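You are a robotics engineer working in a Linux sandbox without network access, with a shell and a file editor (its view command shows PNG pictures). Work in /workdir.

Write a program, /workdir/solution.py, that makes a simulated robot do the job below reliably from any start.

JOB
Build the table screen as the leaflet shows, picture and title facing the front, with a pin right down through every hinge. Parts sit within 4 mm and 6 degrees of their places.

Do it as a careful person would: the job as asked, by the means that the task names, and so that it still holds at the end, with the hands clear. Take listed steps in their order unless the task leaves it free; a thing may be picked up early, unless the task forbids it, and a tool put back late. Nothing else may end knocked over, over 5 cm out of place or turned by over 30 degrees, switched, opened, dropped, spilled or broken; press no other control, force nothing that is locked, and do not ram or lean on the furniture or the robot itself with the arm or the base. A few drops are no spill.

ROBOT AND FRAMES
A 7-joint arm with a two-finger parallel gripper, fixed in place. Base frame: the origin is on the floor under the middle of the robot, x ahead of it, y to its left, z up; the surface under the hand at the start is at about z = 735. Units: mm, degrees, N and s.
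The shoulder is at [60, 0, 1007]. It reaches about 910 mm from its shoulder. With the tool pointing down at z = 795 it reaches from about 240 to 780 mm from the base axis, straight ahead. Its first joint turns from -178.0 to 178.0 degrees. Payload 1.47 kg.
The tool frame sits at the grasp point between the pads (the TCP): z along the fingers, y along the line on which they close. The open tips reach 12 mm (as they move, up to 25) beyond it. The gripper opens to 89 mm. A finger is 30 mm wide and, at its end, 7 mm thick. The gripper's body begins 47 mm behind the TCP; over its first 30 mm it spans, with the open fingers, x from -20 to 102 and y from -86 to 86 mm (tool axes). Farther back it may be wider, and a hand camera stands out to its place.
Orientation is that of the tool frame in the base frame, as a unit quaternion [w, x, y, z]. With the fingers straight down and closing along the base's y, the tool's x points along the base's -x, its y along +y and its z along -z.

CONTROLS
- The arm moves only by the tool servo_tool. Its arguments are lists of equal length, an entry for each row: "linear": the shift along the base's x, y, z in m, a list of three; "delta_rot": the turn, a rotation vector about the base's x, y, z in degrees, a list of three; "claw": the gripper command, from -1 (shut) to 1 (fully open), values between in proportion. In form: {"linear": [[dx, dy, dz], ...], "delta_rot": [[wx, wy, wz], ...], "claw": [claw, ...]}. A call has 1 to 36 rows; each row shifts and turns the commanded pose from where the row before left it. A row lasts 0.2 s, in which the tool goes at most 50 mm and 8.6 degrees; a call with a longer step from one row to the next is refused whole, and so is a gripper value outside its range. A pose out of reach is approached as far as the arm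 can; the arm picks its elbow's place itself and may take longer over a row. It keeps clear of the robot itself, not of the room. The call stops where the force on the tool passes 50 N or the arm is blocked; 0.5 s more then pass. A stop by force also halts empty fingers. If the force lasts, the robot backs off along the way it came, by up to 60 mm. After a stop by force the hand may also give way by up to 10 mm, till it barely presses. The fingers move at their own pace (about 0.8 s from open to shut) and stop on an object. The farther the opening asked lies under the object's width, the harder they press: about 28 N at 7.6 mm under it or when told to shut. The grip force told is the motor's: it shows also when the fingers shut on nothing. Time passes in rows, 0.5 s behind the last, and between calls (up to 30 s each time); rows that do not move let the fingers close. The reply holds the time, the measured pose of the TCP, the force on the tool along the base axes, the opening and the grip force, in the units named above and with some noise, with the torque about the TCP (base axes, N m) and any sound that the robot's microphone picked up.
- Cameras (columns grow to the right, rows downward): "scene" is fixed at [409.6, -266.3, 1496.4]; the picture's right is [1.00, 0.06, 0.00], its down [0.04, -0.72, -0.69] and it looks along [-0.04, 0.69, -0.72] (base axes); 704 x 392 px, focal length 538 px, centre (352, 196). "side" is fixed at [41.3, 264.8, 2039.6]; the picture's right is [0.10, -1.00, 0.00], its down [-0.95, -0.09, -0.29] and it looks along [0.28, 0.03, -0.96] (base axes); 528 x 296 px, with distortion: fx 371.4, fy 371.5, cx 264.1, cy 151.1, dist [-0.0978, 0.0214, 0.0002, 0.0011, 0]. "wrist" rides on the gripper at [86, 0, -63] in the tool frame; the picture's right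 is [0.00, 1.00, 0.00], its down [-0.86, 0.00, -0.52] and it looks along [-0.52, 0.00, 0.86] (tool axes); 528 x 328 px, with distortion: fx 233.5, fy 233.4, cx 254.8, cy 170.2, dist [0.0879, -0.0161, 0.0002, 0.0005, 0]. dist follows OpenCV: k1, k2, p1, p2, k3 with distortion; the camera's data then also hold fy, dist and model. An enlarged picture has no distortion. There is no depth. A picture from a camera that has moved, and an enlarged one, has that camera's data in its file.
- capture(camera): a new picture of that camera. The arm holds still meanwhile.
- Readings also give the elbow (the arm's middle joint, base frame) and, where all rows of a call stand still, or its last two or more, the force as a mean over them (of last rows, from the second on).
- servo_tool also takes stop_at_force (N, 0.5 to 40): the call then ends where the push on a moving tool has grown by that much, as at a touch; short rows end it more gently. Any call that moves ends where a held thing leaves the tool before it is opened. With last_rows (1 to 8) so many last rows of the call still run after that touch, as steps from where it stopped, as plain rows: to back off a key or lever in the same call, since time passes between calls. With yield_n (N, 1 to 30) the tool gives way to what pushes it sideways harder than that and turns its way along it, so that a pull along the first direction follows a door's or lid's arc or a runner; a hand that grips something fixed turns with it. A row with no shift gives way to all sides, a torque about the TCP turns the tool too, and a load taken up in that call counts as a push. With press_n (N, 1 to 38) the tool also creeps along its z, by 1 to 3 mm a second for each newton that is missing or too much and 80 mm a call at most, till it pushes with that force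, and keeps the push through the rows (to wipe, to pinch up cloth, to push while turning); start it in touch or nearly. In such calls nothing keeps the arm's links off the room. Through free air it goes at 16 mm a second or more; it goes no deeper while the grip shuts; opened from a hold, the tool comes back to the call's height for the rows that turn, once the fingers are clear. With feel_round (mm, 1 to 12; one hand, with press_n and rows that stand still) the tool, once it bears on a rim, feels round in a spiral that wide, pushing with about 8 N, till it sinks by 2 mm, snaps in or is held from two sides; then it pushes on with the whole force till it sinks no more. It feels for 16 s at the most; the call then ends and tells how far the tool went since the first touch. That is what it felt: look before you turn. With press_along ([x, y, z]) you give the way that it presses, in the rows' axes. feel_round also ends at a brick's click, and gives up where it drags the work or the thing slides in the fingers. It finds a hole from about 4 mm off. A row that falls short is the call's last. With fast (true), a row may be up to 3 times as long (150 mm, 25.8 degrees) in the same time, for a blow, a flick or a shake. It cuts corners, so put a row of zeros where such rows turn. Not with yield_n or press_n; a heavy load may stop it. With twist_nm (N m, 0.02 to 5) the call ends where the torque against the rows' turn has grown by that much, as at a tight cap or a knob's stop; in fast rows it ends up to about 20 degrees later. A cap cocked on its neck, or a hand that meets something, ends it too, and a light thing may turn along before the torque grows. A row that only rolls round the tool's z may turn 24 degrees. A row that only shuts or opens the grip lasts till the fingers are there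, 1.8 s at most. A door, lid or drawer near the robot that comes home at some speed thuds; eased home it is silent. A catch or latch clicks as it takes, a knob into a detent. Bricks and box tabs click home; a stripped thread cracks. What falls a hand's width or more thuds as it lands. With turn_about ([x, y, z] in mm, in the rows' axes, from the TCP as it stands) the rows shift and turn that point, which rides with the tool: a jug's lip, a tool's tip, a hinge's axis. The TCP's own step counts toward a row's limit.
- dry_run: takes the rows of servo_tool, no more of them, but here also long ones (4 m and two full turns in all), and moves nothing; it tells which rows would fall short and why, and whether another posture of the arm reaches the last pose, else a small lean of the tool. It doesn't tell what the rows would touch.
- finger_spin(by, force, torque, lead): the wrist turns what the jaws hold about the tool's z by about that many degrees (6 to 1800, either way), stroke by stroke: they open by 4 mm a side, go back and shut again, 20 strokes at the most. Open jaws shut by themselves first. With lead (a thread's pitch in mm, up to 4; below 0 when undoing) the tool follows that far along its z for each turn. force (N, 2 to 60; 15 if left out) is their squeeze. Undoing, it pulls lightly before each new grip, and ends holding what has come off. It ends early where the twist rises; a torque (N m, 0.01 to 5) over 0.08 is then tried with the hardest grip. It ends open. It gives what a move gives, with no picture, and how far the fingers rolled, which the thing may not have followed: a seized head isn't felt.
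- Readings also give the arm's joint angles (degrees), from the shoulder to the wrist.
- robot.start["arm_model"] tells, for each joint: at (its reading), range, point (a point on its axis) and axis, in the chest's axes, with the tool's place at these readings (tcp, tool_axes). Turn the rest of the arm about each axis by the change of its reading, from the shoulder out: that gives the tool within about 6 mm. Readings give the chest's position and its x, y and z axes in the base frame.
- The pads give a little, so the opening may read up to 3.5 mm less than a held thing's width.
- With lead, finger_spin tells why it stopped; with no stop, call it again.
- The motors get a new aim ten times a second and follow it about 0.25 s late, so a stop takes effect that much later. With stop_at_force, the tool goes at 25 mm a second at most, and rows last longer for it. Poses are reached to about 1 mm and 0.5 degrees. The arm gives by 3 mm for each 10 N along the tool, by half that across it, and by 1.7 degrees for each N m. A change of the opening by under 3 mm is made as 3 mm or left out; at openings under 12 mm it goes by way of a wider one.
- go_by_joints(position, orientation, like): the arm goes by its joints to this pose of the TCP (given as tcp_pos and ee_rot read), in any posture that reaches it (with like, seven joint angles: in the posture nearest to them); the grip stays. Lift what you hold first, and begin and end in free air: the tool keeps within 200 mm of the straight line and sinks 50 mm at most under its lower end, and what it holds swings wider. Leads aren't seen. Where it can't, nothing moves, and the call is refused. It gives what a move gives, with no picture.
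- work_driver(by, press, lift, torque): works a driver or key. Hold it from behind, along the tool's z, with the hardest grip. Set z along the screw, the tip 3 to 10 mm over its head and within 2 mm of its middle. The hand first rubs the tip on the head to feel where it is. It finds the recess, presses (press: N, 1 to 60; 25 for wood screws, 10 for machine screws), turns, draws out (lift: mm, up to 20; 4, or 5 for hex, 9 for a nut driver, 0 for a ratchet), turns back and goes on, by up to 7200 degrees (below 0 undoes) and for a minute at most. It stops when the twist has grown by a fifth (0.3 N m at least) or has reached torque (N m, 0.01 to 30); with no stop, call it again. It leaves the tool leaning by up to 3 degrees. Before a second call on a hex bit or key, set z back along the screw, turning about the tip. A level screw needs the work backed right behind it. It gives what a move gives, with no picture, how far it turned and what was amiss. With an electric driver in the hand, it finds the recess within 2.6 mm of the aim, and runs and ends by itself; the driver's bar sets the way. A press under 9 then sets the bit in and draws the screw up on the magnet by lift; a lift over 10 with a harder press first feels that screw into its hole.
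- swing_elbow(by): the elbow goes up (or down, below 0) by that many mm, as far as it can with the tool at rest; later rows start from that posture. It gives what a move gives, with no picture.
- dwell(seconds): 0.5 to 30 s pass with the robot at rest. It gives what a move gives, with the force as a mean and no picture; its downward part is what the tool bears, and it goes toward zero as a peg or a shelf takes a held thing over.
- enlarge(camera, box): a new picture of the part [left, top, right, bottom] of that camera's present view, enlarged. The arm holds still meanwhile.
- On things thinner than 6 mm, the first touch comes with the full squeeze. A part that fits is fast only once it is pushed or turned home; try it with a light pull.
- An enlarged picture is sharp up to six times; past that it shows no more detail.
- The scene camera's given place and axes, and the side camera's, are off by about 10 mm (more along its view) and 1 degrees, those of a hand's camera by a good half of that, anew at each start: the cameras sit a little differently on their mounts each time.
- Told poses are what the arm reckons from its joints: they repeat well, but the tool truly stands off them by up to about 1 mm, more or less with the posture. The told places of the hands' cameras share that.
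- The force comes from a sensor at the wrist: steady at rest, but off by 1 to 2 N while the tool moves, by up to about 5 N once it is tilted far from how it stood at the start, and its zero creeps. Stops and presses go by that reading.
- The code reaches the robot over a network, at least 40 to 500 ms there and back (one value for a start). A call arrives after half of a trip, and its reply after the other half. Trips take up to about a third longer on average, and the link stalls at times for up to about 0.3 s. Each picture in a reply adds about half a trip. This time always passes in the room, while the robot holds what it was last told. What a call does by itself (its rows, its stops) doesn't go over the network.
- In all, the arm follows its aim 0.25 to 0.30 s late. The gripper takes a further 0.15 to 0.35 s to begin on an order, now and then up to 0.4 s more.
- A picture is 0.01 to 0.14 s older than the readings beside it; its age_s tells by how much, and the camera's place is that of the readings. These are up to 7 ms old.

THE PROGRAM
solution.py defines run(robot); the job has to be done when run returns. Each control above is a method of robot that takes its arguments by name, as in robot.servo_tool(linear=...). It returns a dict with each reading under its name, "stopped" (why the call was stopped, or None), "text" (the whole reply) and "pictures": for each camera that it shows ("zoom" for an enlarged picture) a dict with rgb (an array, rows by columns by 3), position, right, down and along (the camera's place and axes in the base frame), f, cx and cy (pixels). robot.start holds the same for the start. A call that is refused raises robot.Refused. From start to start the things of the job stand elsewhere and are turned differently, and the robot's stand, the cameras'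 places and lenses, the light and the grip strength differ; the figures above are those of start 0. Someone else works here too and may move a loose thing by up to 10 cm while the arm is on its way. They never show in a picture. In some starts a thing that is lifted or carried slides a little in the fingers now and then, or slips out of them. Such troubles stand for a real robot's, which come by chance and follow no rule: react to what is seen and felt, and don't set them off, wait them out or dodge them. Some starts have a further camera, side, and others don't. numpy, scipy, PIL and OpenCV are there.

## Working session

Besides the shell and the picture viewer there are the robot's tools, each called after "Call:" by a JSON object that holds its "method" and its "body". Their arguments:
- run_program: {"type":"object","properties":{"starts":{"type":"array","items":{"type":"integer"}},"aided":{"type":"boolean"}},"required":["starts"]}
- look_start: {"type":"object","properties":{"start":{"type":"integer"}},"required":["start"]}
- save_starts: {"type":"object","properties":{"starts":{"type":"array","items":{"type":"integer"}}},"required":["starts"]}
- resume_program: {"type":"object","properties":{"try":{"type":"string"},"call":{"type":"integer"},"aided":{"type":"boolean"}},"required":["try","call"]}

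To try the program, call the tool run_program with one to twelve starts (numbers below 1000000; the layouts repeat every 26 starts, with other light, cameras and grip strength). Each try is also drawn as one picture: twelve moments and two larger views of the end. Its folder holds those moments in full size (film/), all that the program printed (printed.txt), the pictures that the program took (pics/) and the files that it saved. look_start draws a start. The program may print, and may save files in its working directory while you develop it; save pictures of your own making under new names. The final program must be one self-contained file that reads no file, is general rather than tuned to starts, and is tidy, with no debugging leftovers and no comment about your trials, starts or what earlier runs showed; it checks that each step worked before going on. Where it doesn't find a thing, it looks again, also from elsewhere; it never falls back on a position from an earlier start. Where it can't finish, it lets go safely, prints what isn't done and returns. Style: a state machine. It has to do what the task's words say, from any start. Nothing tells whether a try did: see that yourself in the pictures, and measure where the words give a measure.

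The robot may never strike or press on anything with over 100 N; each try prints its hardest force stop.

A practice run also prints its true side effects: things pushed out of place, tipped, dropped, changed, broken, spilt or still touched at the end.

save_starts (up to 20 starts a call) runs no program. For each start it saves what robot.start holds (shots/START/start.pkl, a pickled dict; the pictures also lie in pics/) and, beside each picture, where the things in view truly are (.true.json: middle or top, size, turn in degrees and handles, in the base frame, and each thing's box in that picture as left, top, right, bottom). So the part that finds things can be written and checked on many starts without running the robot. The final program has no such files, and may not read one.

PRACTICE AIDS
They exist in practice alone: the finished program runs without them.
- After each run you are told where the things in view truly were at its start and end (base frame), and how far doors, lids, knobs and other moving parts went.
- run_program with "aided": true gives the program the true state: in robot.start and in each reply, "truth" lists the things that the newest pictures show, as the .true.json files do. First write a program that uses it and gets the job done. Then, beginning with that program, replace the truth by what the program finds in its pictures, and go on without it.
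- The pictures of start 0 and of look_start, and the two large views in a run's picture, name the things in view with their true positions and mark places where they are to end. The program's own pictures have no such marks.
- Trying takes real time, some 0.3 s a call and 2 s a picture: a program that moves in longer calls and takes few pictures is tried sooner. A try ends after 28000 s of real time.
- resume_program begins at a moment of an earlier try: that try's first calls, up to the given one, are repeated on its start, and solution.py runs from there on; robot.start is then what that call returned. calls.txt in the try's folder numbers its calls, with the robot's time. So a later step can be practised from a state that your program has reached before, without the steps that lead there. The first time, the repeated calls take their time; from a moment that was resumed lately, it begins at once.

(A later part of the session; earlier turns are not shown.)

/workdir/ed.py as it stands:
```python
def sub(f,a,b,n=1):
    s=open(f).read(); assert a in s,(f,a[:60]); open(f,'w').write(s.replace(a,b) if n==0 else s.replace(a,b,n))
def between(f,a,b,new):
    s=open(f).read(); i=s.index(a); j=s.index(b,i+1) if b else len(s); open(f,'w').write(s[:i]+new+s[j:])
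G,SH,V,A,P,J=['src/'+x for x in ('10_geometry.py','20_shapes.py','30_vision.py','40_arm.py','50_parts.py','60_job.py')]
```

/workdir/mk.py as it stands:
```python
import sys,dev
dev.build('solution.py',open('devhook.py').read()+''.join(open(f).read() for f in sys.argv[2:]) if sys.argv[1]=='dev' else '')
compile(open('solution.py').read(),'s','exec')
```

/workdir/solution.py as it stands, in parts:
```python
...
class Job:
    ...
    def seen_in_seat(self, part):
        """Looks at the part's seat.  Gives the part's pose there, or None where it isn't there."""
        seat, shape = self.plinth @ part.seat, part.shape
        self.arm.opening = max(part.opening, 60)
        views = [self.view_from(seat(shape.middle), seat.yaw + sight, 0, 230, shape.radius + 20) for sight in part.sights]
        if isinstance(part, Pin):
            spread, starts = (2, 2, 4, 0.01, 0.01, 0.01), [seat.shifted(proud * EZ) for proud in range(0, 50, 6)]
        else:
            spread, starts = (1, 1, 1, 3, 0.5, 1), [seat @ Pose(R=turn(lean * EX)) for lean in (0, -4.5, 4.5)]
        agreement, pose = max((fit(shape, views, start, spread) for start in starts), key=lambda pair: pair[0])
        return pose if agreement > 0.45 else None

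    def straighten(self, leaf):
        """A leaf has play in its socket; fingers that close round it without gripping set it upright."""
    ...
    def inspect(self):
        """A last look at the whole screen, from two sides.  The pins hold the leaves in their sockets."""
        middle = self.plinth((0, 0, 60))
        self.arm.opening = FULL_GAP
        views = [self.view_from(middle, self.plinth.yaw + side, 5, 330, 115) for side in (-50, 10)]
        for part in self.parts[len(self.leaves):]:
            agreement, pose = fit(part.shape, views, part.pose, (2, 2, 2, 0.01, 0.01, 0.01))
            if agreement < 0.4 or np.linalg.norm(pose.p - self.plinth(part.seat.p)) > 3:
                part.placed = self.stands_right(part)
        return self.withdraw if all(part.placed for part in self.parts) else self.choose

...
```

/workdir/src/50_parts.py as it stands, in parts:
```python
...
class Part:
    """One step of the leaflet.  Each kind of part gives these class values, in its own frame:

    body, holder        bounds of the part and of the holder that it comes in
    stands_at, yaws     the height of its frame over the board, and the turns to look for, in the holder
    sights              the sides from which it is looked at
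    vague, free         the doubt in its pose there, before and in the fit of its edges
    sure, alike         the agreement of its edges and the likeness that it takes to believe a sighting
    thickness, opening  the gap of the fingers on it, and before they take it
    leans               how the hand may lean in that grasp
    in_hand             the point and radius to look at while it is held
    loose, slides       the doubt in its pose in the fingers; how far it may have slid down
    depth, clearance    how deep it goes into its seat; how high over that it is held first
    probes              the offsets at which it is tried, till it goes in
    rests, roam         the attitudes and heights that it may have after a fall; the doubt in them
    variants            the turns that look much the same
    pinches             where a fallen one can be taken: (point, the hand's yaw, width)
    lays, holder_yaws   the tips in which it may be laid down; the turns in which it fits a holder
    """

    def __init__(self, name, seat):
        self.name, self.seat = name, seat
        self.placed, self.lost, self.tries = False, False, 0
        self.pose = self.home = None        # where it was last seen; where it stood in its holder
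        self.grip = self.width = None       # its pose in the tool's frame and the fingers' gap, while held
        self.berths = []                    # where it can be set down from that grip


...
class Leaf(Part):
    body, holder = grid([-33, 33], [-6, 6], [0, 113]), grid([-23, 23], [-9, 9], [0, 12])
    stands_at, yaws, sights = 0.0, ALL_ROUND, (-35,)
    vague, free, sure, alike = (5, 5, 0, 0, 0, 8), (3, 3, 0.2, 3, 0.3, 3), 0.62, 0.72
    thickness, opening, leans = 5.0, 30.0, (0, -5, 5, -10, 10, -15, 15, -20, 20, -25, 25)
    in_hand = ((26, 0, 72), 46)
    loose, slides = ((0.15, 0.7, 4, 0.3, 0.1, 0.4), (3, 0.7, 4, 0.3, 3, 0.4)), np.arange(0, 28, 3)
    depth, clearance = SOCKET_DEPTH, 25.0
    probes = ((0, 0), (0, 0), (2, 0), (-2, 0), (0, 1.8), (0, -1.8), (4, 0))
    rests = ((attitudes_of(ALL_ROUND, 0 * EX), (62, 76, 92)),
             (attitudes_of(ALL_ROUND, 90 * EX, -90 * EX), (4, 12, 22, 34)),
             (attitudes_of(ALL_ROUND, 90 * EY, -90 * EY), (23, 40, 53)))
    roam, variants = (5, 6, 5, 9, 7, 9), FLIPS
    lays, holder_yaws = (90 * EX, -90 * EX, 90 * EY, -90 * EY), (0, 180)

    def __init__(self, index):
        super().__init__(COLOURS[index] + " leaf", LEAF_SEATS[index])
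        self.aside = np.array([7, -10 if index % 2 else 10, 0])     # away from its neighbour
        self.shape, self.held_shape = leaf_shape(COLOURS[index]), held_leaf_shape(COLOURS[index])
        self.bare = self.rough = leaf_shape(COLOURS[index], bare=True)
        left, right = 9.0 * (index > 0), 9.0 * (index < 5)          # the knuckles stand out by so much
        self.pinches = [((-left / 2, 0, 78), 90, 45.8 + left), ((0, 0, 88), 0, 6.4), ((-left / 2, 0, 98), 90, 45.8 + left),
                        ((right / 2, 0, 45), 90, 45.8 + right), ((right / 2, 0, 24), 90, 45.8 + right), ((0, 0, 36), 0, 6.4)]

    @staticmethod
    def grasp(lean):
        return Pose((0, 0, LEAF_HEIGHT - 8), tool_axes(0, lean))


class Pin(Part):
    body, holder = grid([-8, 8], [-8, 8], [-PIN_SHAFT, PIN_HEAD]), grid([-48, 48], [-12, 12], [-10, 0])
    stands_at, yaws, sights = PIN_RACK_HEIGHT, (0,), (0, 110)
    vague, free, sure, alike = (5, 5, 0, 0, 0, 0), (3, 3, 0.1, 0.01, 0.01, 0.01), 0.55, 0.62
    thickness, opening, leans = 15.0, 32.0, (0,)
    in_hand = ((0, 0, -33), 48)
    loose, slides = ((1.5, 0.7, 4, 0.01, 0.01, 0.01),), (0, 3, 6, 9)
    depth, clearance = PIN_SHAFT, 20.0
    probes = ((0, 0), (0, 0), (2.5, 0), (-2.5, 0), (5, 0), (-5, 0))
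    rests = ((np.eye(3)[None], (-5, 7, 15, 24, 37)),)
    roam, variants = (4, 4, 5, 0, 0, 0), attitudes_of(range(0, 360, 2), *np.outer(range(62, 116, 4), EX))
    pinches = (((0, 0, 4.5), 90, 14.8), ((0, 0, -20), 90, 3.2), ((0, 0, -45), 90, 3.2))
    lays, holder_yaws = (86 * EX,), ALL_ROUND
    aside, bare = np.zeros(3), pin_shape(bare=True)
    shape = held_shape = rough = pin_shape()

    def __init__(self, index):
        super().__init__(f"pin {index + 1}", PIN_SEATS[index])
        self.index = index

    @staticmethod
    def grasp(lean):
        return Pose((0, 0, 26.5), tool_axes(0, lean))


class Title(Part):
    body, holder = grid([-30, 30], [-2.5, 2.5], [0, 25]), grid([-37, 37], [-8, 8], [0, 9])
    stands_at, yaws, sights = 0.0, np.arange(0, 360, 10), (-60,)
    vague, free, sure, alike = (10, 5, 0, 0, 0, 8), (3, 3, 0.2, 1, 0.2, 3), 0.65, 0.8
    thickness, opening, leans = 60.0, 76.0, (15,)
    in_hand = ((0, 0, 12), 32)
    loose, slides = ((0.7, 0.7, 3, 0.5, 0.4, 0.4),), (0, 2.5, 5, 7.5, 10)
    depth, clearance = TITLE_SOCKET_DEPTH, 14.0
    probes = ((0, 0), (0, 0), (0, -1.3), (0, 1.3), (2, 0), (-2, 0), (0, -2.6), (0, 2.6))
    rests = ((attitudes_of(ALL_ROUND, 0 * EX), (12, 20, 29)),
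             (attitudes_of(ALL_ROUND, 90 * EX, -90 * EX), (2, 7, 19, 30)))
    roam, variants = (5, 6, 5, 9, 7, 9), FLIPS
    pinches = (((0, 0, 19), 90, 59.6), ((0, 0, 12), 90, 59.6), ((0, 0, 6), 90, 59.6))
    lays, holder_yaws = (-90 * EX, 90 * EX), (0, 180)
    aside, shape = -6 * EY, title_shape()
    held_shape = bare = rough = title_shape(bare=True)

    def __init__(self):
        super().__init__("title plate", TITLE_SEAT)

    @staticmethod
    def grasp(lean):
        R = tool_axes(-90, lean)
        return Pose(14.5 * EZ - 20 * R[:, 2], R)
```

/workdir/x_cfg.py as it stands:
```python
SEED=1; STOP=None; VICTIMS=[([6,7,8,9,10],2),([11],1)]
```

```bash
cd /workdir && cat > e8.py <<'EOF'
from ed import *
sub(P,"    sure, alike         the agreement of its edges and the likeness that it takes to believe a sighting\n",
      "    sure, alike         the agreement of its edges and the likeness that it takes to believe a sighting\n"
      "    seated              the agreement that tells it from its empty seat\n")
sub(P,"vague, free, sure, alike = (5, 5, 0, 0, 0, 8), (3, 3, 0.2, 3, 0.3, 3), 0.62, 0.72","vague, free = (5, 5, 0, 0, 0, 8), (3, 3, 0.2, 3, 0.3, 3)\n    sure, alike, seated = 0.62, 0.72, 0.45")
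sub(P,"vague, free, sure, alike = (5, 5, 0, 0, 0, 0), (3, 3, 0.1, 0.01, 0.01, 0.01), 0.55, 0.62","vague, free = (5, 5, 0, 0, 0, 0), (3, 3, 0.1, 0.01, 0.01, 0.01)\n    sure, alike, seated = 0.55, 0.62, 0.45")
sub(P,"vague, free, sure, alike = (10, 5, 0, 0, 0, 8), (3, 3, 0.2, 1, 0.2, 3), 0.65, 0.8","vague, free = (10, 5, 0, 0, 0, 8), (3, 3, 0.2, 1, 0.2, 3)\n    sure, alike, seated = 0.65, 0.8, 0.8")
sub(J,"return pose if agreement > 0.45 else None\n\n    def straighten","return pose if agreement > part.seated else None\n\n    def straighten")
sub(J,"if agreement < 0.4 or np.linalg","if agreement < part.seated or np.linalg")
EOF
python3 e8.py && python3 mk.py dev && wc -l solution.py
```

```text
1551 solution.py
```

Call:
{"method": "run_program", "body": {"starts": [53,58,59,60,61,62], "aided": true}}

```text
start 53: the program ran to its end; ended at 718 s after 309 calls; force stops 0; side effects: none; picture: runs/026_start53/film.png
truly, at the start (base frame, mm): purple screen leaf middle [563.0, 130.0, 803.0], turned -45.0 degrees; blue screen leaf middle [210.0, 603.0, 803.0], turned -45.0 degrees; teal screen leaf middle [680.0, 133.0, 803.0], turned -45.0 degrees; green screen leaf middle [334.0, 607.0, 803.0], turned -45.0 degrees; orange screen leaf middle [206.0, 486.0, 803.0], turned -45.0 degrees; red screen leaf middle [677.0, 263.0, 803.0], turned -45.0 degrees; hinge pin middle [268.0, 392.0, 797.0], turned -45.0 degrees; hinge pin middle [295.0, 366.0, 797.0], turned -45.0 degrees; hinge pin middle [322.0, 339.0, 797.0], turned -45.0 degrees; hinge pin middle [349.0, 312.0, 797.0], turned -45.0 degrees; hinge pin middle [375.0, 285.0, 797.0], turned -45.0 degrees; title plate middle [461.0, 211.0, 759.0], turned -45.0 degrees
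truly, at the end (base frame, mm): purple screen leaf middle [410.0, 510.0, 821.0], turned -70.0 degrees; blue screen leaf middle [444.0, 478.0, 821.0], turned -19.0 degrees; teal screen leaf middle [480.0, 442.0, 821.0], turned -70.0 degrees; green screen leaf middle [516.0, 406.0, 821.0], turned -20.0 degrees; orange screen leaf middle [552.0, 370.0, 821.0], turned -70.0 degrees; red screen leaf middle [584.0, 336.0, 821.0], turned -20.0 degrees; hinge pin middle [470.0, 468.0, 845.0], turned -43.0 degrees; hinge pin middle [543.0, 396.0, 845.0], turned -44.0 degrees; hinge pin middle [562.0, 344.0, 845.0], turned -44.0 degrees; hinge pin middle [490.0, 416.0, 845.0], turned -47.0 degrees; hinge pin middle [418.0, 488.0, 845.0], turned -44.0 degrees; title plate middle [466.0, 392.0, 777.0], turned -45.0 degrees; slate plinth middle [489.0, 416.0, 762.0], turned -45.0 degrees; screen leaflet middle [690.0, 572.0, 868.0], turned -49.0 degrees; screen board middle [450.0, 377.0, 782.0], turned -45.0 degrees; yellow duster middle [891.0, 335.0, 751.0], its own corners [[929.0, 336.0, 736.0], [923.0, 408.0, 744.0], [906.0, 375.0, 762.0], [895.0, 215.0, 736.0]], 30% lying open
The screen is built.

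start 58: the program ran to its end; ended at 735 s after 311 calls; force stops 0; side effects: none; picture: runs/026_start58/film.png
truly, at the start (base frame, mm): purple screen leaf middle [563.0, 59.0, 803.0], turned -45.0 degrees; blue screen leaf middle [210.0, 532.0, 803.0], turned -45.0 degrees; teal screen leaf middle [680.0, 62.0, 803.0], turned -45.0 degrees; green screen leaf middle [334.0, 536.0, 803.0], turned -45.0 degrees; orange screen leaf middle [206.0, 416.0, 803.0], turned -45.0 degrees; red screen leaf middle [677.0, 193.0, 803.0], turned -45.0 degrees; hinge pin middle [268.0, 322.0, 797.0], turned -45.0 degrees; hinge pin middle [295.0, 295.0, 797.0], turned -45.0 degrees; hinge pin middle [322.0, 268.0, 797.0], turned -45.0 degrees; hinge pin middle [349.0, 241.0, 797.0], turned -45.0 degrees; hinge pin middle [375.0, 214.0, 797.0], turned -45.0 degrees; title plate middle [461.0, 140.0, 759.0], turned -45.0 degrees; screen board middle [450.0, 306.0, 782.0], turned -45.0 degrees
truly, at the end (base frame, mm): purple screen leaf middle [410.0, 439.0, 821.0], turned -70.0 degrees; blue screen leaf middle [444.0, 407.0, 821.0], turned -20.0 degrees; teal screen leaf middle [480.0, 371.0, 821.0], turned -70.0 degrees; green screen leaf middle [516.0, 335.0, 821.0], turned -20.0 degrees; orange screen leaf middle [552.0, 299.0, 821.0], turned -69.0 degrees; red screen leaf middle [584.0, 265.0, 821.0], turned -20.0 degrees; hinge pin middle [471.0, 397.0, 845.0], turned -46.0 degrees; hinge pin middle [418.0, 417.0, 845.0], turned -45.0 degrees; hinge pin middle [562.0, 273.0, 845.0], turned -45.0 degrees; hinge pin middle [542.0, 325.0, 845.0], turned -45.0 degrees; hinge pin middle [490.0, 345.0, 845.0], turned -45.0 degrees; title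 plate middle [466.0, 322.0, 777.0], turned -45.0 degrees; slate plinth middle [489.0, 345.0, 762.0], turned -45.0 degrees; screen board middle [450.0, 306.0, 782.0], turned -45.0 degrees; screen leaflet middle [636.0, 548.0, 868.0], turned -39.0 degrees; yellow duster middle [891.0, 264.0, 751.0], its own corners [[929.0, 265.0, 736.0], [923.0, 337.0, 744.0], [906.0, 304.0, 762.0], [895.0, 144.0, 736.0]], 30% lying open
The screen is built.

start 59: the program ran to its end; ended at 704 s after 312 calls; force stops 0; side effects: none; picture: runs/026_start59/film.png
truly, at the start (base frame, mm): purple screen leaf middle [563.0, 130.0, 803.0], turned -45.0 degrees; blue screen leaf middle [210.0, 603.0, 803.0], turned -45.0 degrees; teal screen leaf middle [680.0, 133.0, 803.0], turned -45.0 degrees; green screen leaf middle [334.0, 607.0, 803.0], turned -45.0 degrees; orange screen leaf middle [206.0, 486.0, 803.0], turned -45.0 degrees; red screen leaf middle [677.0, 263.0, 803.0], turned -45.0 degrees; hinge pin middle [268.0, 392.0, 797.0], turned -45.0 degrees; hinge pin middle [295.0, 366.0, 797.0], turned -45.0 degrees; hinge pin middle [322.0, 339.0, 797.0], turned -45.0 degrees; hinge pin middle [349.0, 312.0, 797.0], turned -45.0 degrees; hinge pin middle [375.0, 285.0, 797.0], turned -45.0 degrees; title plate middle [461.0, 211.0, 759.0], turned -45.0 degrees; screen board middle [450.0, 377.0, 782.0], turned -45.0 degrees; slate plinth middle [489.0, 416.0, 762.0], turned -45.0 degrees
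truly, at the end (base frame, mm): purple screen leaf middle [410.0, 510.0, 821.0], turned -70.0 degrees; blue screen leaf middle [444.0, 478.0, 821.0], turned -20.0 degrees; teal screen leaf middle [480.0, 442.0, 821.0], turned -70.0 degrees; green screen leaf middle [516.0, 407.0, 821.0], turned -19.0 degrees; orange screen leaf middle [553.0, 371.0, 821.0], turned -70.0 degrees; red screen leaf middle [584.0, 336.0, 821.0], turned -21.0 degrees; hinge pin middle [470.0, 468.0, 845.0], turned -43.0 degrees; hinge pin middle [562.0, 344.0, 845.0], turned -44.0 degrees; hinge pin middle [490.0, 416.0, 845.0], turned -43.0 degrees; hinge pin middle [544.0, 398.0, 845.0], turned -44.0 degrees; hinge pin middle [419.0, 487.0, 845.0], turned -45.0 degrees; title plate middle [466.0, 392.0, 777.0], turned -45.0 degrees; slate plinth middle [489.0, 416.0, 762.0], turned -45.0 degrees; screen leaflet middle [639.0, 591.0, 868.0], turned -41.0 degrees; screen board middle [450.0, 377.0, 782.0], turned -45.0 degrees; yellow duster middle [891.0, 335.0, 751.0], its own corners [[929.0, 336.0, 736.0], [923.0, 408.0, 744.0], [906.0, 375.0, 762.0], [895.0, 215.0, 736.0]], 30% lying open
The screen is built.

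start 60: the program ran to its end; ended at 769 s after 332 calls; force stops 0; side effects: none; picture: runs/026_start60/film.png
truly, at the start (base frame, mm): purple screen leaf middle [599.0, 94.0, 803.0], turned -45.0 degrees; blue screen leaf middle [245.0, 568.0, 803.0], turned -45.0 degrees; teal screen leaf middle [716.0, 98.0, 803.0], turned -45.0 degrees; green screen leaf middle [369.0, 571.0, 803.0], turned -45.0 degrees; orange screen leaf middle [242.0, 451.0, 803.0], turned -45.0 degrees; red screen leaf middle [712.0, 228.0, 803.0], turned -45.0 degrees; hinge pin middle [303.0, 357.0, 797.0], turned -45.0 degrees; hinge pin middle [330.0, 330.0, 797.0], turned -45.0 degrees; hinge pin middle [357.0, 303.0, 797.0], turned -45.0 degrees; hinge pin middle [384.0, 276.0, 797.0], turned -45.0 degrees; hinge pin middle [411.0, 250.0, 797.0], turned -45.0 degrees; title plate middle [496.0, 175.0, 759.0], turned -45.0 degrees; screen board middle [486.0, 342.0, 782.0], turned -45.0 degrees
truly, at the end (base frame, mm): purple screen leaf middle [445.0, 475.0, 821.0], turned -69.0 degrees; blue screen leaf middle [480.0, 443.0, 821.0], turned -20.0 degrees; teal screen leaf middle [515.0, 407.0, 821.0], turned -70.0 degrees; green screen leaf middle [551.0, 371.0, 821.0], turned -19.0 degrees; orange screen leaf middle [587.0, 335.0, 821.0], turned -70.0 degrees; red screen leaf middle [619.0, 301.0, 821.0], turned -20.0 degrees; hinge pin middle [506.0, 434.0, 845.0], turned -44.0 degrees; hinge pin middle [597.0, 309.0, 845.0], turned -45.0 degrees; hinge pin middle [454.0, 452.0, 845.0], turned -44.0 degrees; hinge pin middle [578.0, 362.0, 845.0], turned -44.0 degrees; hinge pin middle [525.0, 381.0, 845.0], turned -44.0 degrees; title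 plate middle [502.0, 357.0, 777.0], turned -45.0 degrees; slate plinth middle [525.0, 380.0, 762.0], turned -45.0 degrees; screen board middle [486.0, 342.0, 782.0], turned -45.0 degrees; screen leaflet middle [693.0, 558.0, 868.0], turned -50.0 degrees
carry: stopped in row 7: the held thing left the tool; the commanded pose is now the measured one
The screen is built.

start 61: the program ran to its end; ended at 652 s after 313 calls; force stops 0; side effects: none; picture: runs/026_start61/film.png
truly, at the start (base frame, mm): purple screen leaf middle [599.0, 94.0, 803.0], turned -45.0 degrees; blue screen leaf middle [245.0, 568.0, 803.0], turned -45.0 degrees; teal screen leaf middle [716.0, 98.0, 803.0], turned -45.0 degrees; green screen leaf middle [369.0, 571.0, 803.0], turned -45.0 degrees; orange screen leaf middle [242.0, 451.0, 803.0], turned -45.0 degrees; red screen leaf middle [712.0, 228.0, 803.0], turned -45.0 degrees; hinge pin middle [303.0, 357.0, 797.0], turned -45.0 degrees; hinge pin middle [330.0, 330.0, 797.0], turned -45.0 degrees; hinge pin middle [357.0, 303.0, 797.0], turned -45.0 degrees; hinge pin middle [384.0, 276.0, 797.0], turned -45.0 degrees; hinge pin middle [411.0, 250.0, 797.0], turned -45.0 degrees; title plate middle [496.0, 175.0, 759.0], turned -45.0 degrees; screen board middle [486.0, 342.0, 782.0], turned -45.0 degrees; slate plinth middle [525.0, 380.0, 762.0], turned -45.0 degrees
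truly, at the end (base frame, mm): purple screen leaf middle [445.0, 475.0, 821.0], turned -70.0 degrees; blue screen leaf middle [480.0, 443.0, 821.0], turned -20.0 degrees; teal screen leaf middle [515.0, 407.0, 821.0], turned -70.0 degrees; green screen leaf middle [551.0, 371.0, 821.0], turned -19.0 degrees; orange screen leaf middle [587.0, 335.0, 821.0], turned -70.0 degrees; red screen leaf middle [619.0, 301.0, 821.0], turned -20.0 degrees; hinge pin middle [525.0, 380.0, 845.0], turned -44.0 degrees; hinge pin middle [597.0, 309.0, 845.0], turned -45.0 degrees; hinge pin middle [506.0, 433.0, 845.0], turned -44.0 degrees; hinge pin middle [578.0, 361.0, 845.0], turned -45.0 degrees; hinge pin middle [454.0, 452.0, 845.0], turned -46.0 degrees; title plate middle [501.0, 357.0, 777.0], turned -45.0 degrees; slate plinth middle [525.0, 380.0, 762.0], turned -45.0 degrees; screen board middle [486.0, 342.0, 782.0], turned -45.0 degrees; screen leaflet middle [609.0, 628.0, 868.0], turned -40.0 degrees
The screen is built.

start 62: the program ran to its end; ended at 695 s after 311 calls; force stops 0; side effects: none; picture: runs/026_start62/film.png
truly, at the start (base frame, mm): purple screen leaf middle [528.0, 94.0, 803.0], turned -45.0 degrees; blue screen leaf middle [175.0, 568.0, 803.0], turned -45.0 degrees; teal screen leaf middle [645.0, 98.0, 803.0], turned -45.0 degrees; green screen leaf middle [298.0, 571.0, 803.0], turned -45.0 degrees; orange screen leaf middle [171.0, 451.0, 803.0], turned -45.0 degrees; red screen leaf middle [642.0, 228.0, 803.0], turned -45.0 degrees; hinge pin middle [233.0, 357.0, 797.0], turned -45.0 degrees; hinge pin middle [260.0, 330.0, 797.0], turned -45.0 degrees; hinge pin middle [286.0, 303.0, 797.0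], turned -45.0 degrees; hinge pin middle [313.0, 276.0, 797.0], turned -45.0 degrees; hinge pin middle [340.0, 250.0, 797.0], turned -45.0 degrees; title plate middle [426.0, 175.0, 759.0], turned -45.0 degrees; screen board middle [415.0, 342.0, 782.0], turned -45.0 degrees; slate plinth middle [454.0, 380.0, 762.0], turned -45.0 degrees
truly, at the end (base frame, mm): purple screen leaf middle [374.0, 475.0, 821.0], turned -69.0 degrees; blue screen leaf middle [409.0, 443.0, 821.0], turned -20.0 degrees; teal screen leaf middle [445.0, 407.0, 821.0], turned -70.0 degrees; green screen leaf middle [481.0, 371.0, 821.0], turned -19.0 degrees; orange screen leaf middle [517.0, 335.0, 821.0], turned -70.0 degrees; red screen leaf middle [548.0, 301.0, 821.0], turned -20.0 degrees; hinge pin middle [435.0, 433.0, 845.0], turned -45.0 degrees; hinge pin middle [507.0, 362.0, 845.0], turned -45.0 degrees; hinge pin middle [527.0, 309.0, 845.0], turned -45.0 degrees; hinge pin middle [383.0, 452.0, 845.0], turned -44.0 degrees; hinge pin middle [455.0, 380.0, 845.0], turned -44.0 degrees; title plate middle [431.0, 357.0, 777.0], turned -45.0 degrees; slate plinth middle [454.0, 380.0, 762.0], turned -45.0 degrees; screen leaflet middle [648.0, 546.0, 868.0], turned -37.0 degrees; screen board middle [415.0, 342.0, 782.0], turned -45.0 degrees; yellow duster middle [856.0, 300.0, 751.0], its own corners [[894.0, 301.0, 736.0], [888.0, 373.0, 744.0], [871.0, 340.0, 762.0], [860.0, 180.0, 736.0]], 30% lying open
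The screen is built.
```

```bash
cd /workdir && python3 summ.py 026 | cut -c1-220; grep -h inspect runs/026*/notes.txt; grep -h "seen title" runs/026*/notes.txt | cut -c1-200
```

```text
== runs/026_start53
 4.3 UNTWIST [3.6, -11.4, -5.2, 113.0, -1.1, 78.5, -88.7]
 644.8 UNTWIST [83.6, -11.5, 2.3, 113.0, 0.3, 78.5, -90.5]
 662.1 survey #62
 694.7 measure #64 slid [-0. -0.6 -2.1 2.4 0.2 0.1] seat [0. 0. 0.] TRUE [0. 1. 1.7] tilt 0
 716.2 inspect #67
== runs/026_start58
 4.5 UNTWIST [5.4, -11.4, -4.6, 112.9, -1.0, 78.6, -89.4]
 662.3 survey #62
 673.9 examine title plate #63 [c0.84,0.76,0.64,0.42,0.41 s0.12 0.00 s0.00 0.02] [332. 100. -30.] None 
 705.5 measure #65 slid [ 0.1 0.3 -0.1 2.1 0.1 0.1] seat [0. 0. 0.] TRUE [-0.9 -0.1 -0.4] tilt 0
 723.7 UNTWIST [29.7, -11.7, 7.6, 113.1, 1.8, 78.5, 88.4]
 733.4 inspect #68
== runs/026_start59
 35.5 UNTWIST [40.8, -11.8, 5.0, 113.3, 1.0, 78.2, 87.6]
 401.0 UNTWIST [52.4, -11.8, 1.9, 113.4, 0.3, 78.2, 2.3]
 639.3 survey #62
 650.6 examine title plate #63 [c0.83,0.78,0.66,0.44,0.43 s0.00 0.00 s0.00 0.00] [332. 100. -30.] None 
 681.6 measure #65 slid [-0.3 0.2 -0.3 2.5 0. 0.1] seat [0. 0. 0.] TRUE [0.5 0.2 0.9] tilt 0
 702.8 inspect #68
== runs/026_start60
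 3.3 UNTWIST [13.0, -11.2, -4.4, 112.8, -0.8, 78.7, -89.0]
 232.8 TEXT ['stopped in row 7: the held thing left the tool; the commanded pose is now the measured one'] [57.8, 38.6, 6.7, 59.2, -4.3, 82.1, 108.5]
 232.8 PRINT carry: stopped in row 7: the held thing left the tool; the commanded pose is now the measured one
 240.5 UNTWIST [52.1, -11.6, 8.3, 113.0, 1.8, 78.5, 88.6]
 244.1 SIGHT #25 [ 0.4 0.1 -0. -0. -0. 0.1]
 247.6 seen green leaf #26 None None 
 264.4 STUDY green leaf #29 [-244.7 24.7 32.2] (array([-244.6, 25.1, 32. ]), 0.2, array([-0., -0., 1.]), array([0., 1., 0.])) TRUE [-0.6 -1. 0.1] tilt 0
 343.8 measure #33 slid [-0.2 -0.3 -3.7 -0.2 0.1 0.1] seat [ 0.1 0. -0. ] TRUE [-0.1 -0.6 0.2] tilt 0
 699.7 survey #67
 710.6 examine title plate #68 [c0.84,0.83,0.69,0.50,0.45 s0.00 0.00 s0.00 0.00] [332. 100. -30.] None 
 741.6 measure #70 slid [-0. -0.8 -1.1 2.5 0. 0.1] seat [0. 0. 0.] TRUE [ 0.3 -0.1 -0.6] tilt 0
 766.8 inspect #74
== runs/026_start61
 4.1 UNTWIST [12.8, -11.4, -5.1, 112.8, -1.0, 78.7, -89.1]
 592.6 survey #64
 603.5 examine title plate #65 [c0.85,0.81,0.66,0.46,0.46 s0.00 0.00 s0.00 0.00] [332. 100. -30.] None 
 632.4 measure #67 slid [-0.2 0.2 0.8 2.2 -0.1 0.2] seat [0. 0. 0.] TRUE [0. 1. 0.2] tilt 0
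 650.8 inspect #70
== runs/026_start62
 34.1 UNTWIST [40.3, -11.9, 5.3, 113.4, 0.9, 78.1, 89.1]
 400.5 UNTWIST [53.0, -11.8, 2.0, 113.3, 0.4, 78.3, 4.8]
 635.6 survey #62
 666.9 measure #64 slid [ 0.2 -0.6 0.5 2.2 -0.1 0.1] seat [0. 0. 0.] TRUE [-1.7 0.3 -0.5] tilt 0
 684.0 UNTWIST [40.1, -11.6, 3.3, 113.1, 0.9, 78.4, 89.3]
 693.2 inspect #67
 716.2 inspect #67 [0.88 0.88 0.81 0.88 0.76 0.94]
 733.4 inspect #68 [0.92 0.92 0.83 0.88 0.73 0.94]
 702.8 inspect #68 [0.90 0.90 0.92 0.90 0.71 0.92]
 766.8 inspect #74 []
 650.8 inspect #70 [0.92 0.90 0.92 0.98 0.80 0.90]
 693.2 inspect #67 [0.90 0.90 0.88 0.90 0.82 0.91]
 709.9    seen title plate #65 [0.95 0.95 0.95] 0.4 [ 0.3  0.2 -0.3  0.2  0.1 -0.2] TRUE [-0.7 -0.4  1.9] tilt 0
 726.9    seen title plate #66 [0.97 0.97 0.97] 0.4 [-0.3  0.2 -0.1 -0.5  0.1 -0. ] TRUE [ 0.1 -0.2 -0.3] tilt 0
 696.5    seen title plate #66 [0.97 0.97 0.97] 0.5 [ 0.3 -0.2 -0.3 -0.1  0.2  0. ] TRUE [ 0.2 -0.2 -0.3] tilt 0
 756.3    seen title plate #71 [0.97 0.97 0.97] 0.4 [-0.   0.3 -0.4  0.6  0.1 -0. ] TRUE [ 0.1 -0.4  0. ] tilt 0
 766.8    seen title plate #74 [0.90 0.96 0.90 0.90 0.86 0.79 0.97 0.97 0.96] 0.4 [ 0.2  0.2 -0.4  0.7  0.1 -0.1] TRUE [-0.1 -0.4  0. ] tilt 0
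 645.6    seen title plate #68 [0.97 0.97 0.97] 0.5 [-0.5  0.1 -0.  -0.1  0.1 -0.2] TRUE [ 0.3 -0.2 -0. ] tilt 0
 687.4    seen title plate #65 [0.97 0.97 0.97] 0.5 [-0.4  0.4 -0.3  0.6  0.1  0. ] TRUE [-0.1 -0.4  0.3] tilt 0
```

View /workdir/runs/026_start60/film.png

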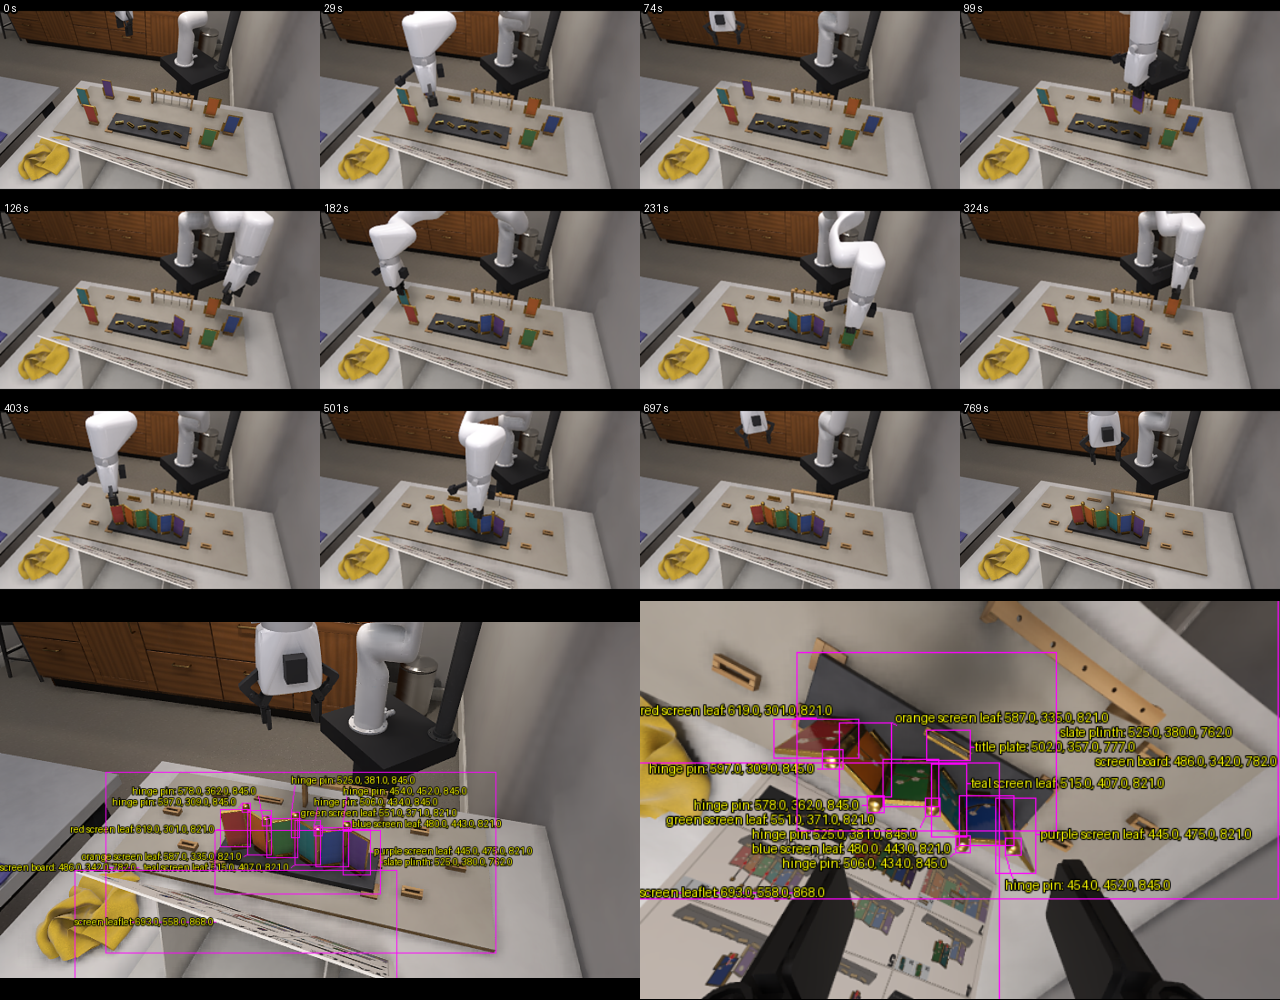

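```bash
cd /workdir && mkdir -p src_v2 && cp src/*.py src_v2/ && echo 'SEED=1; STOP=None; VICTIMS=[([11],1)]' > x_cfg.py; python3 mk.py dev x_fall.py x_cfg.py
```

```text
(no output)
```

Call:
{"method": "run_program", "body": {"starts": [65,66,67,78], "aided": true}}

```text
start 65: the program ran to its end; ended at 2555 s after 885 calls; force stops 0; side effects: none; picture: runs/027_start65/film.png
truly, at the start (base frame, mm): purple screen leaf middle [493.0, 130.0, 803.0], turned -45.0 degrees; blue screen leaf middle [139.0, 603.0, 803.0], turned -45.0 degrees; teal screen leaf middle [610.0, 133.0, 803.0], turned -45.0 degrees; green screen leaf middle [263.0, 607.0, 803.0], turned -45.0 degrees; orange screen leaf middle [136.0, 486.0, 803.0], turned -45.0 degrees; red screen leaf middle [606.0, 263.0, 803.0], turned -45.0 degrees; hinge pin middle [197.0, 392.0, 797.0], turned -45.0 degrees; hinge pin middle [224.0, 366.0, 797.0], turned -45.0 degrees; hinge pin middle [251.0, 339.0, 797.0], turned -45.0 degrees; hinge pin middle [278.0, 312.0, 797.0], turned -45.0 degrees; hinge pin middle [305.0, 285.0, 797.0], turned -45.0 degrees; title plate middle [390.0, 211.0, 759.0], turned -45.0 degrees; screen board middle [380.0, 377.0, 782.0], turned -45.0 degrees; slate plinth middle [419.0, 416.0, 762.0], turned -45.0 degrees
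truly, at the end (base frame, mm): purple screen leaf middle [339.0, 510.0, 821.0], turned -70.0 degrees; blue screen leaf middle [374.0, 478.0, 821.0], turned -19.0 degrees; teal screen leaf middle [409.0, 442.0, 821.0], turned -69.0 degrees; green screen leaf middle [445.0, 406.0, 821.0], turned -20.0 degrees; orange screen leaf middle [481.0, 370.0, 821.0], turned -69.0 degrees; red screen leaf middle [513.0, 336.0, 821.0], turned -21.0 degrees; hinge pin middle [348.0, 487.0, 845.0], turned -45.0 degrees; hinge pin middle [419.0, 416.0, 845.0], turned -45.0 degrees; hinge pin middle [472.0, 397.0, 845.0], turned -45.0 degrees; hinge pin middle [491.0, 344.0, 845.0], turned -44.0 degrees; hinge pin middle [400.0, 469.0, 845.0], turned -44.0 degrees; title plate middle [390.0, 211.0, 759.0], turned -45.0 degrees; slate plinth middle [419.0, 416.0, 762.0], turned -45.0 degrees; screen board middle [380.0, 377.0, 782.0], turned -45.0 degrees; screen leaflet middle [573.0, 628.0, 868.0], turned -51.0 degrees
truly, parts that move: pencil tin lid turns from 0 (shut) to 110 (open) degrees: -0 at the start, -0 to -0 on the way, -0 at the end
pick: stopped in row 5: the held thing left the tool; the commanded pose is now the measured one
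search: the arm fell short of its aim
search: the arm fell short of its aim
search: the arm fell short of its aim
Not done: title plate

start 66: the program ran to its end; ended at 770 s after 353 calls; force stops 0; side effects: none; picture: runs/027_start66/film.png
truly, at the start (base frame, mm): purple screen leaf middle [634.0, 59.0, 803.0], turned -45.0 degrees; blue screen leaf middle [281.0, 532.0, 803.0], turned -45.0 degrees; teal screen leaf middle [751.0, 62.0, 803.0], turned -45.0 degrees; green screen leaf middle [404.0, 536.0, 803.0], turned -45.0 degrees; orange screen leaf middle [277.0, 416.0, 803.0], turned -45.0 degrees; red screen leaf middle [748.0, 193.0, 803.0], turned -45.0 degrees; hinge pin middle [339.0, 322.0, 797.0], turned -45.0 degrees; hinge pin middle [366.0, 295.0, 797.0], turned -45.0 degrees; hinge pin middle [392.0, 268.0, 797.0], turned -45.0 degrees; hinge pin middle [419.0, 241.0, 797.0], turned -45.0 degrees; hinge pin middle [446.0, 214.0, 797.0], turned -45.0 degrees; title plate middle [532.0, 140.0, 759.0], turned -45.0 degrees
truly, at the end (base frame, mm): purple screen leaf middle [480.0, 439.0, 821.0], turned -69.0 degrees; blue screen leaf middle [515.0, 408.0, 821.0], turned -20.0 degrees; teal screen leaf middle [551.0, 371.0, 821.0], turned -69.0 degrees; green screen leaf middle [587.0, 336.0, 821.0], turned -19.0 degrees; orange screen leaf middle [623.0, 300.0, 821.0], turned -70.0 degrees; red screen leaf middle [654.0, 266.0, 821.0], turned -20.0 degrees; hinge pin middle [489.0, 417.0, 845.0], turned -45.0 degrees; hinge pin middle [632.0, 274.0, 845.0], turned -45.0 degrees; hinge pin middle [614.0, 327.0, 845.0], turned -46.0 degrees; hinge pin middle [561.0, 345.0, 845.0], turned -45.0 degrees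; hinge pin middle [541.0, 398.0, 845.0], turned -44.0 degrees; title plate middle [525.0, 158.0, 756.0], turned -42.0 degrees; screen board middle [521.0, 306.0, 782.0], turned -45.0 degrees; slate plinth middle [560.0, 345.0, 762.0], turned -45.0 degrees
carry: dropped
There is no room to take the title plate.
Not done: title plate

start 67: the program ran to its end; ended at 799 s after 322 calls; force stops 0; side effects: none; picture: runs/027_start67/film.png
truly, at the start (base frame, mm): purple screen leaf middle [599.0, 165.0, 803.0], turned -45.0 degrees; blue screen leaf middle [245.0, 639.0, 803.0], turned -45.0 degrees; teal screen leaf middle [716.0, 168.0, 803.0], turned -45.0 degrees; green screen leaf middle [369.0, 642.0, 803.0], turned -45.0 degrees; orange screen leaf middle [242.0, 522.0, 803.0], turned -45.0 degrees; red screen leaf middle [712.0, 299.0, 803.0], turned -45.0 degrees; hinge pin middle [303.0, 428.0, 797.0], turned -45.0 degrees; hinge pin middle [330.0, 401.0, 797.0], turned -45.0 degrees; hinge pin middle [357.0, 374.0, 797.0], turned -45.0 degrees; hinge pin middle [384.0, 347.0, 797.0], turned -45.0 degrees; hinge pin middle [411.0, 320.0, 797.0], turned -45.0 degrees; title plate middle [496.0, 246.0, 759.0], turned -45.0 degrees
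truly, at the end (base frame, mm): purple screen leaf middle [445.0, 545.0, 821.0], turned -69.0 degrees; blue screen leaf middle [480.0, 513.0, 821.0], turned -19.0 degrees; teal screen leaf middle [515.0, 478.0, 821.0], turned -70.0 degrees; green screen leaf middle [551.0, 442.0, 821.0], turned -20.0 degrees; orange screen leaf middle [587.0, 406.0, 821.0], turned -70.0 degrees; red screen leaf middle [619.0, 372.0, 821.0], turned -20.0 degrees; hinge pin middle [506.0, 504.0, 845.0], turned -43.0 degrees; hinge pin middle [525.0, 451.0, 845.0], turned -45.0 degrees; hinge pin middle [597.0, 379.0, 845.0], turned -45.0 degrees; hinge pin middle [454.0, 523.0, 845.0], turned -45.0 degrees; hinge pin middle [577.0, 431.0, 845.0], turned -41.0 degrees; title plate middle [514.0, 261.0, 749.0], turned -46.0 degrees; screen board middle [486.0, 412.0, 782.0], turned -45.0 degrees; slate plinth middle [525.0, 451.0, 762.0], turned -45.0 degrees
carry: dropped
There is no room to take the title plate.
Not done: title plate

start 78: the program ran to its end; ended at 768 s after 348 calls; force stops 0; side effects: none; picture: runs/027_start78/film.png
truly, at the start (base frame, mm): purple screen leaf middle [563.0, 130.0, 803.0], turned -45.0 degrees; blue screen leaf middle [210.0, 603.0, 803.0], turned -45.0 degrees; teal screen leaf middle [680.0, 133.0, 803.0], turned -45.0 degrees; green screen leaf middle [334.0, 607.0, 803.0], turned -45.0 degrees; orange screen leaf middle [206.0, 486.0, 803.0], turned -45.0 degrees; red screen leaf middle [677.0, 263.0, 803.0], turned -45.0 degrees; hinge pin middle [268.0, 392.0, 797.0], turned -45.0 degrees; hinge pin middle [295.0, 366.0, 797.0], turned -45.0 degrees; hinge pin middle [322.0, 339.0, 797.0], turned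 -45.0 degrees; hinge pin middle [349.0, 312.0, 797.0], turned -45.0 degrees; hinge pin middle [375.0, 285.0, 797.0], turned -45.0 degrees; title plate middle [461.0, 211.0, 759.0], turned -45.0 degrees; screen board middle [450.0, 377.0, 782.0], turned -45.0 degrees; slate plinth middle [489.0, 416.0, 762.0], turned -45.0 degrees
truly, at the end (base frame, mm): purple screen leaf middle [410.0, 510.0, 821.0], turned -70.0 degrees; blue screen leaf middle [444.0, 478.0, 821.0], turned -19.0 degrees; teal screen leaf middle [480.0, 442.0, 821.0], turned -70.0 degrees; green screen leaf middle [516.0, 406.0, 821.0], turned -19.0 degrees; orange screen leaf middle [552.0, 371.0, 821.0], turned -71.0 degrees; red screen leaf middle [584.0, 336.0, 821.0], turned -20.0 degrees; hinge pin middle [418.0, 487.0, 845.0], turned -44.0 degrees; hinge pin middle [562.0, 344.0, 845.0], turned -45.0 degrees; hinge pin middle [543.0, 397.0, 845.0], turned -61.0 degrees; hinge pin middle [490.0, 416.0, 845.0], turned -45.0 degrees; hinge pin middle [471.0, 468.0, 845.0], turned -46.0 degrees; title plate middle [466.0, 366.0, 758.0], turned -45.0 degrees; slate plinth middle [489.0, 416.0, 762.0], turned -45.0 degrees; screen board middle [450.0, 377.0, 782.0], turned -45.0 degrees; screen leaflet middle [665.0, 590.0, 868.0], turned -50.0 degrees
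carry: dropped
There is no room to take the title plate.
Not done: title plate
```

```bash
cd /workdir; grep -n "title\|STRAYS\|survey\|PRINT\|TEXT" runs/027_start65/notes.txt | sed 's/  */ /g' | cut -c1-330 | head -50
```

```text
4: 82.4 survey #14 []
45: 710.2 survey #62 []
46: 722.5 examine title plate #63 [c0.85,0.79,0.61,0.45,0.44 s0.33 0.20 s0.06 0.04] [332. 100. -30.] None 
47: 729.5 examine title plate #64 [s1.08 0.92 s0.84 0.98] [ 124. -164. -30.] [ 124.9 -164.9 -30. 0.5 0. 0.1] TRUE [-0.6 0.1 0.4] tilt 0
48: 744.0 TEXT ['stopped in row 5: the held thing left the tool; the commanded pose is now the measured one'] [28.9, -1.9, 5.1, 157.8, 19.2, 9.7, 150.3]
49: 744.0 PRINT pick: stopped in row 5: the held thing left the tool; the commanded pose is now the measured one
52: 765.2 seen title plate #66 [0.57 0.28 0.62] None None 
53: 801.6 survey #70 []
54: 819.0 STUDY title plate #73 [s0.71 s0.68 s0.71 0.42 s0.71 0.60 s0.72 0.32 s0.76 0.17] [ 124.9 -164.9 -18. ] None 
55: 863.0 STRAYS #81 [c0.59,0.31,0.23,0.19 c0.81,0.65,0.54,0.53,0.32,0.31] [(128, -156, -11), (112, -176, -28), (124, -168, -18), (144, -176, -28)]
57: 883.2 STUDY title plate #84 [s0.83 s0.72 s0.73 0.17 s0.32 0.38 s0.32 0.38 s-0.04 0.32] [ 128. -156. -11.] None 
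58: 908.0 STUDY title plate #87 [s0.86 s0.72 s0.87 0.30 s0.18 0.48 s0.35 0.48 s-0.01 0.30] [ 112. -176. -28.] None 
59: 932.8 STUDY title plate #90 [s0.63 s0.68 s0.66 0.43 s0.67 0.42 s0.74 0.35 s0.75 0.16] [ 124. -168. -18.] None 
61: 963.1 STUDY title plate #93 [s0.77 s0.69 s0.72 0.30 s0.36 0.43 s0.36 0.43 s-0.01 0.26] [ 144. -176. -28.] None 
62: 988.3 STUDY title plate #96 [s0.38 s0.25] [344. 100. 0.] None 
63:1012.3 STUDY title plate #99 [s0.65 s0.58 s0.63 0.18 s0.30 0.46 s0.29 0.41 s-0.05 0.20] [ 100. -156. 0.] None 
64:1037.7 STUDY title plate #102 [s0.55 s0.47 s0.66 0.24 s0.28 0.43 s0.28 0.36 s-0.04 0.20] [ 156. -164. 0.] None 
65:1062.7 STUDY title plate #105 [s0.59 s0.52 s0.63 0.16 s0.31 0.24 s0.31 0.27 s0.19 0.18] [ 152. -168. -1.] None 
67:1094.0 STUDY title plate #108 [s0.72 s0.70 s0.73 0.46 s0.73 0.40 s0.73 0.34 s0.75 0.18] [ 124.9 -164.9 -18. ] None 
68:1140.5 STRAYS #116 [c0.39,0.36,0.34,0.28,0.20,0.13,0.13,0.13 c0.44,0.32,0.30,0.28,0.28,0.27,0.23,0.19] [(128, -156, -11), (316, 100, -1), (400, 100, -1), (356, 100, -1)]
69:1167.1 STUDY title plate #119 [s0.84 s0.73 s0.73 0.16 s0.32 0.45 s0.34 0.45 s-0.04 0.31] [ 128. -156. -11.] None 
70:1192.4 STUDY title plate #122 [s0.66 s0.55 s0.63 0.25 s0.60 0.26 s0.57 0.16 s0.07 0.17] [316. 100. -1.] None 
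71:1217.6 STUDY title plate #125 [s0.62 s0.31 s0.31 0.02 s0.19 0.02 s0.08 0.02 s0.01 0.03] [400. 100. -1.] None 
72:1224.1 TEXT ['out of reach, approached as far as the arm can: row 20 (row 20: the arm is stretched; short by 4.0 mm and 8.0 degrees)'] [16.8, 60.4, 6.7, 24.5, -7.0, 98.0, -17.2]
73:1226.6 PRINT search: the arm fell short of its aim
76:1257.8 STUDY title plate #129 [s0.67 s0.67 s0.72 0.29 s0.72 0.26 s0.72 0.35 s0.76 0.19] [ 124.9 -164.9 -18. ] None 
78:1315.8 STRAYS #137 [c0.42,0.42,0.26,0.21,0.20,0.16,0.15,0.13 c0.40,0.39,0.36,0.34,0.27,0.25,0.21,0.20] [(340, 100, -1), (396, 100, -1), (316, 100, 0), (128, -156, -23)]
79:1335.2 STUDY title plate #140 [s0.44 s0.09] [340. 100. -1.] None 
80:1359.8 STUDY title plate #143 [s0.53 s0.57 s0.62 0.16 s0.62 0.16 s0.67 0.07 s0.08 0.08] [396. 100. -1.] None 
82:1389.1 STUDY title plate #146 [s0.70 s0.66 s0.74 0.13 s0.60 0.15 s0.63 0.15 s-0.20 0.12] [316. 100. 0.] None 
83:1413.9 STUDY title plate #149 [s0.85 s0.74 s0.87 0.22 s0.38 0.43 s0.37 0.43 s-0.04 0.33] [ 128. -156. -23.] None 
84:1439.4 STUDY title plate #152 [s0.40 s0.33 s0.45 0.09 s0.47 0.09 s0.27 0.05 s-0.20 0.07] [348. 100. 0.] None 
85:1464.7 STUDY title plate #155 [s0.62 s0.33 s0.34 0.15 s0.34 0.14 s-0.03 0.03 s0.00 0.09] [400. 100. 0.] None 
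86:1490.4 STUDY title plate #158 [s0.70 s0.71 s0.75 0.41 s0.75 0.37 s0.73 0.35 s0.76 0.17] [ 124.9 -164.9 -18. ] None 
87:1534.3 STRAYS #166 [c0.60,0.32,0.21,0.19,0.10 c0.80,0.67,0.54,0.54,0.34,0.31] [(128, -156, -11), (112, -176, -28), (124, -168, -18), (144, -176, -28)]
89:1554.8 STUDY title plate #169 [s0.71 s0.71 s0.72 0.18 s0.33 0.36 s0.34 0.41 s-0.04 0.32] [ 128. -156. -11.] None 
90:1579.7 STUDY title plate #172 [s0.85 s0.76 s0.87 0.28 s0.35 0.48 s0.36 0.48 s-0.01 0.29] [ 112. -176. -28.] None 
91:1604.8 STUDY title plate #175 [s0.65 s0.72 s0.72 0.44 s0.73 0.43 s0.73 0.34 s0.76 0.17] [ 124. -168. -18.] None 
93:1635.0 STUDY title plate #178 [s0.72 s0.68 s0.73 0.29 s0.35 0.46 s0.35 0.46 s0.00 0.25] [ 144. -176. -28.] None 
94:1660.7 STUDY title plate #181 [s0.37 s0.24] [352. 100. 0.] None 
95:1684.5 STUDY title plate #184 [s0.64 s0.59 s0.77 0.23 s0.33 0.45 s0.33 0.45 s-0.04 0.27] [ 100. -156. 0.] None 
96:1709.9 STUDY title plate #187 [s0.62 s0.64 s0.78 0.18 s0.48 0.25 s0.49 0.29 s0.18 0.21] [ 152. -168. -1.] None 
97:1735.0 STUDY title plate #190 [s0.54 s0.51 s0.65 0.23 s0.27 0.39 s0.27 0.22 s-0.07 0.28] [ 156. -156. 0.] None 
99:1766.9 STUDY title plate #193 [s0.67 s0.58 s0.73 0.39 s0.73 0.38 s0.73 0.37 s0.74 0.19] [ 124.9 -164.9 -18. ] None 
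100:1813.5 STRAYS #201 [c0.40,0.35,0.33,0.28,0.20,0.15,0.14,0.13 c0.43,0.31,0.30,0.27,0.26,0.24,0.23,0.18] [(128, -156, -11), (320, 100, -1), (360, 100, -1), (400, 100, -1)]
101:1840.8 STUDY title plate #204 [s0.85 s0.73 s0.73 0.18 s0.32 0.37 s0.32 0.37 s-0.04 0.37] [ 128. -156. -11.] None 
102:1866.3 STUDY title plate #207 [s0.63 s0.58 s0.63 0.24 s0.63 0.25 s0.57 0.13 s0.44 0.13] [320. 100. -1.] None 
103:1891.5 STUDY title plate #210 [s0.49 s0.24] [360. 100. -1.] None 
104:1916.0 STUDY title plate #213 [s0.55 s0.31 s0.32 0.02 s0.21 0.03 s0.10 0.03 s-0.00 0.03] [400. 100. -1.] None 
105:1922.3 TEXT ['out of reach, approached as far as the arm can: row 19 (row 19: the arm is stretched; short by 4.0 mm and 8.0 degrees)'] [15.2, 62.5, 19.4, 21.4, -18.3, 100.0, -22.9]
```

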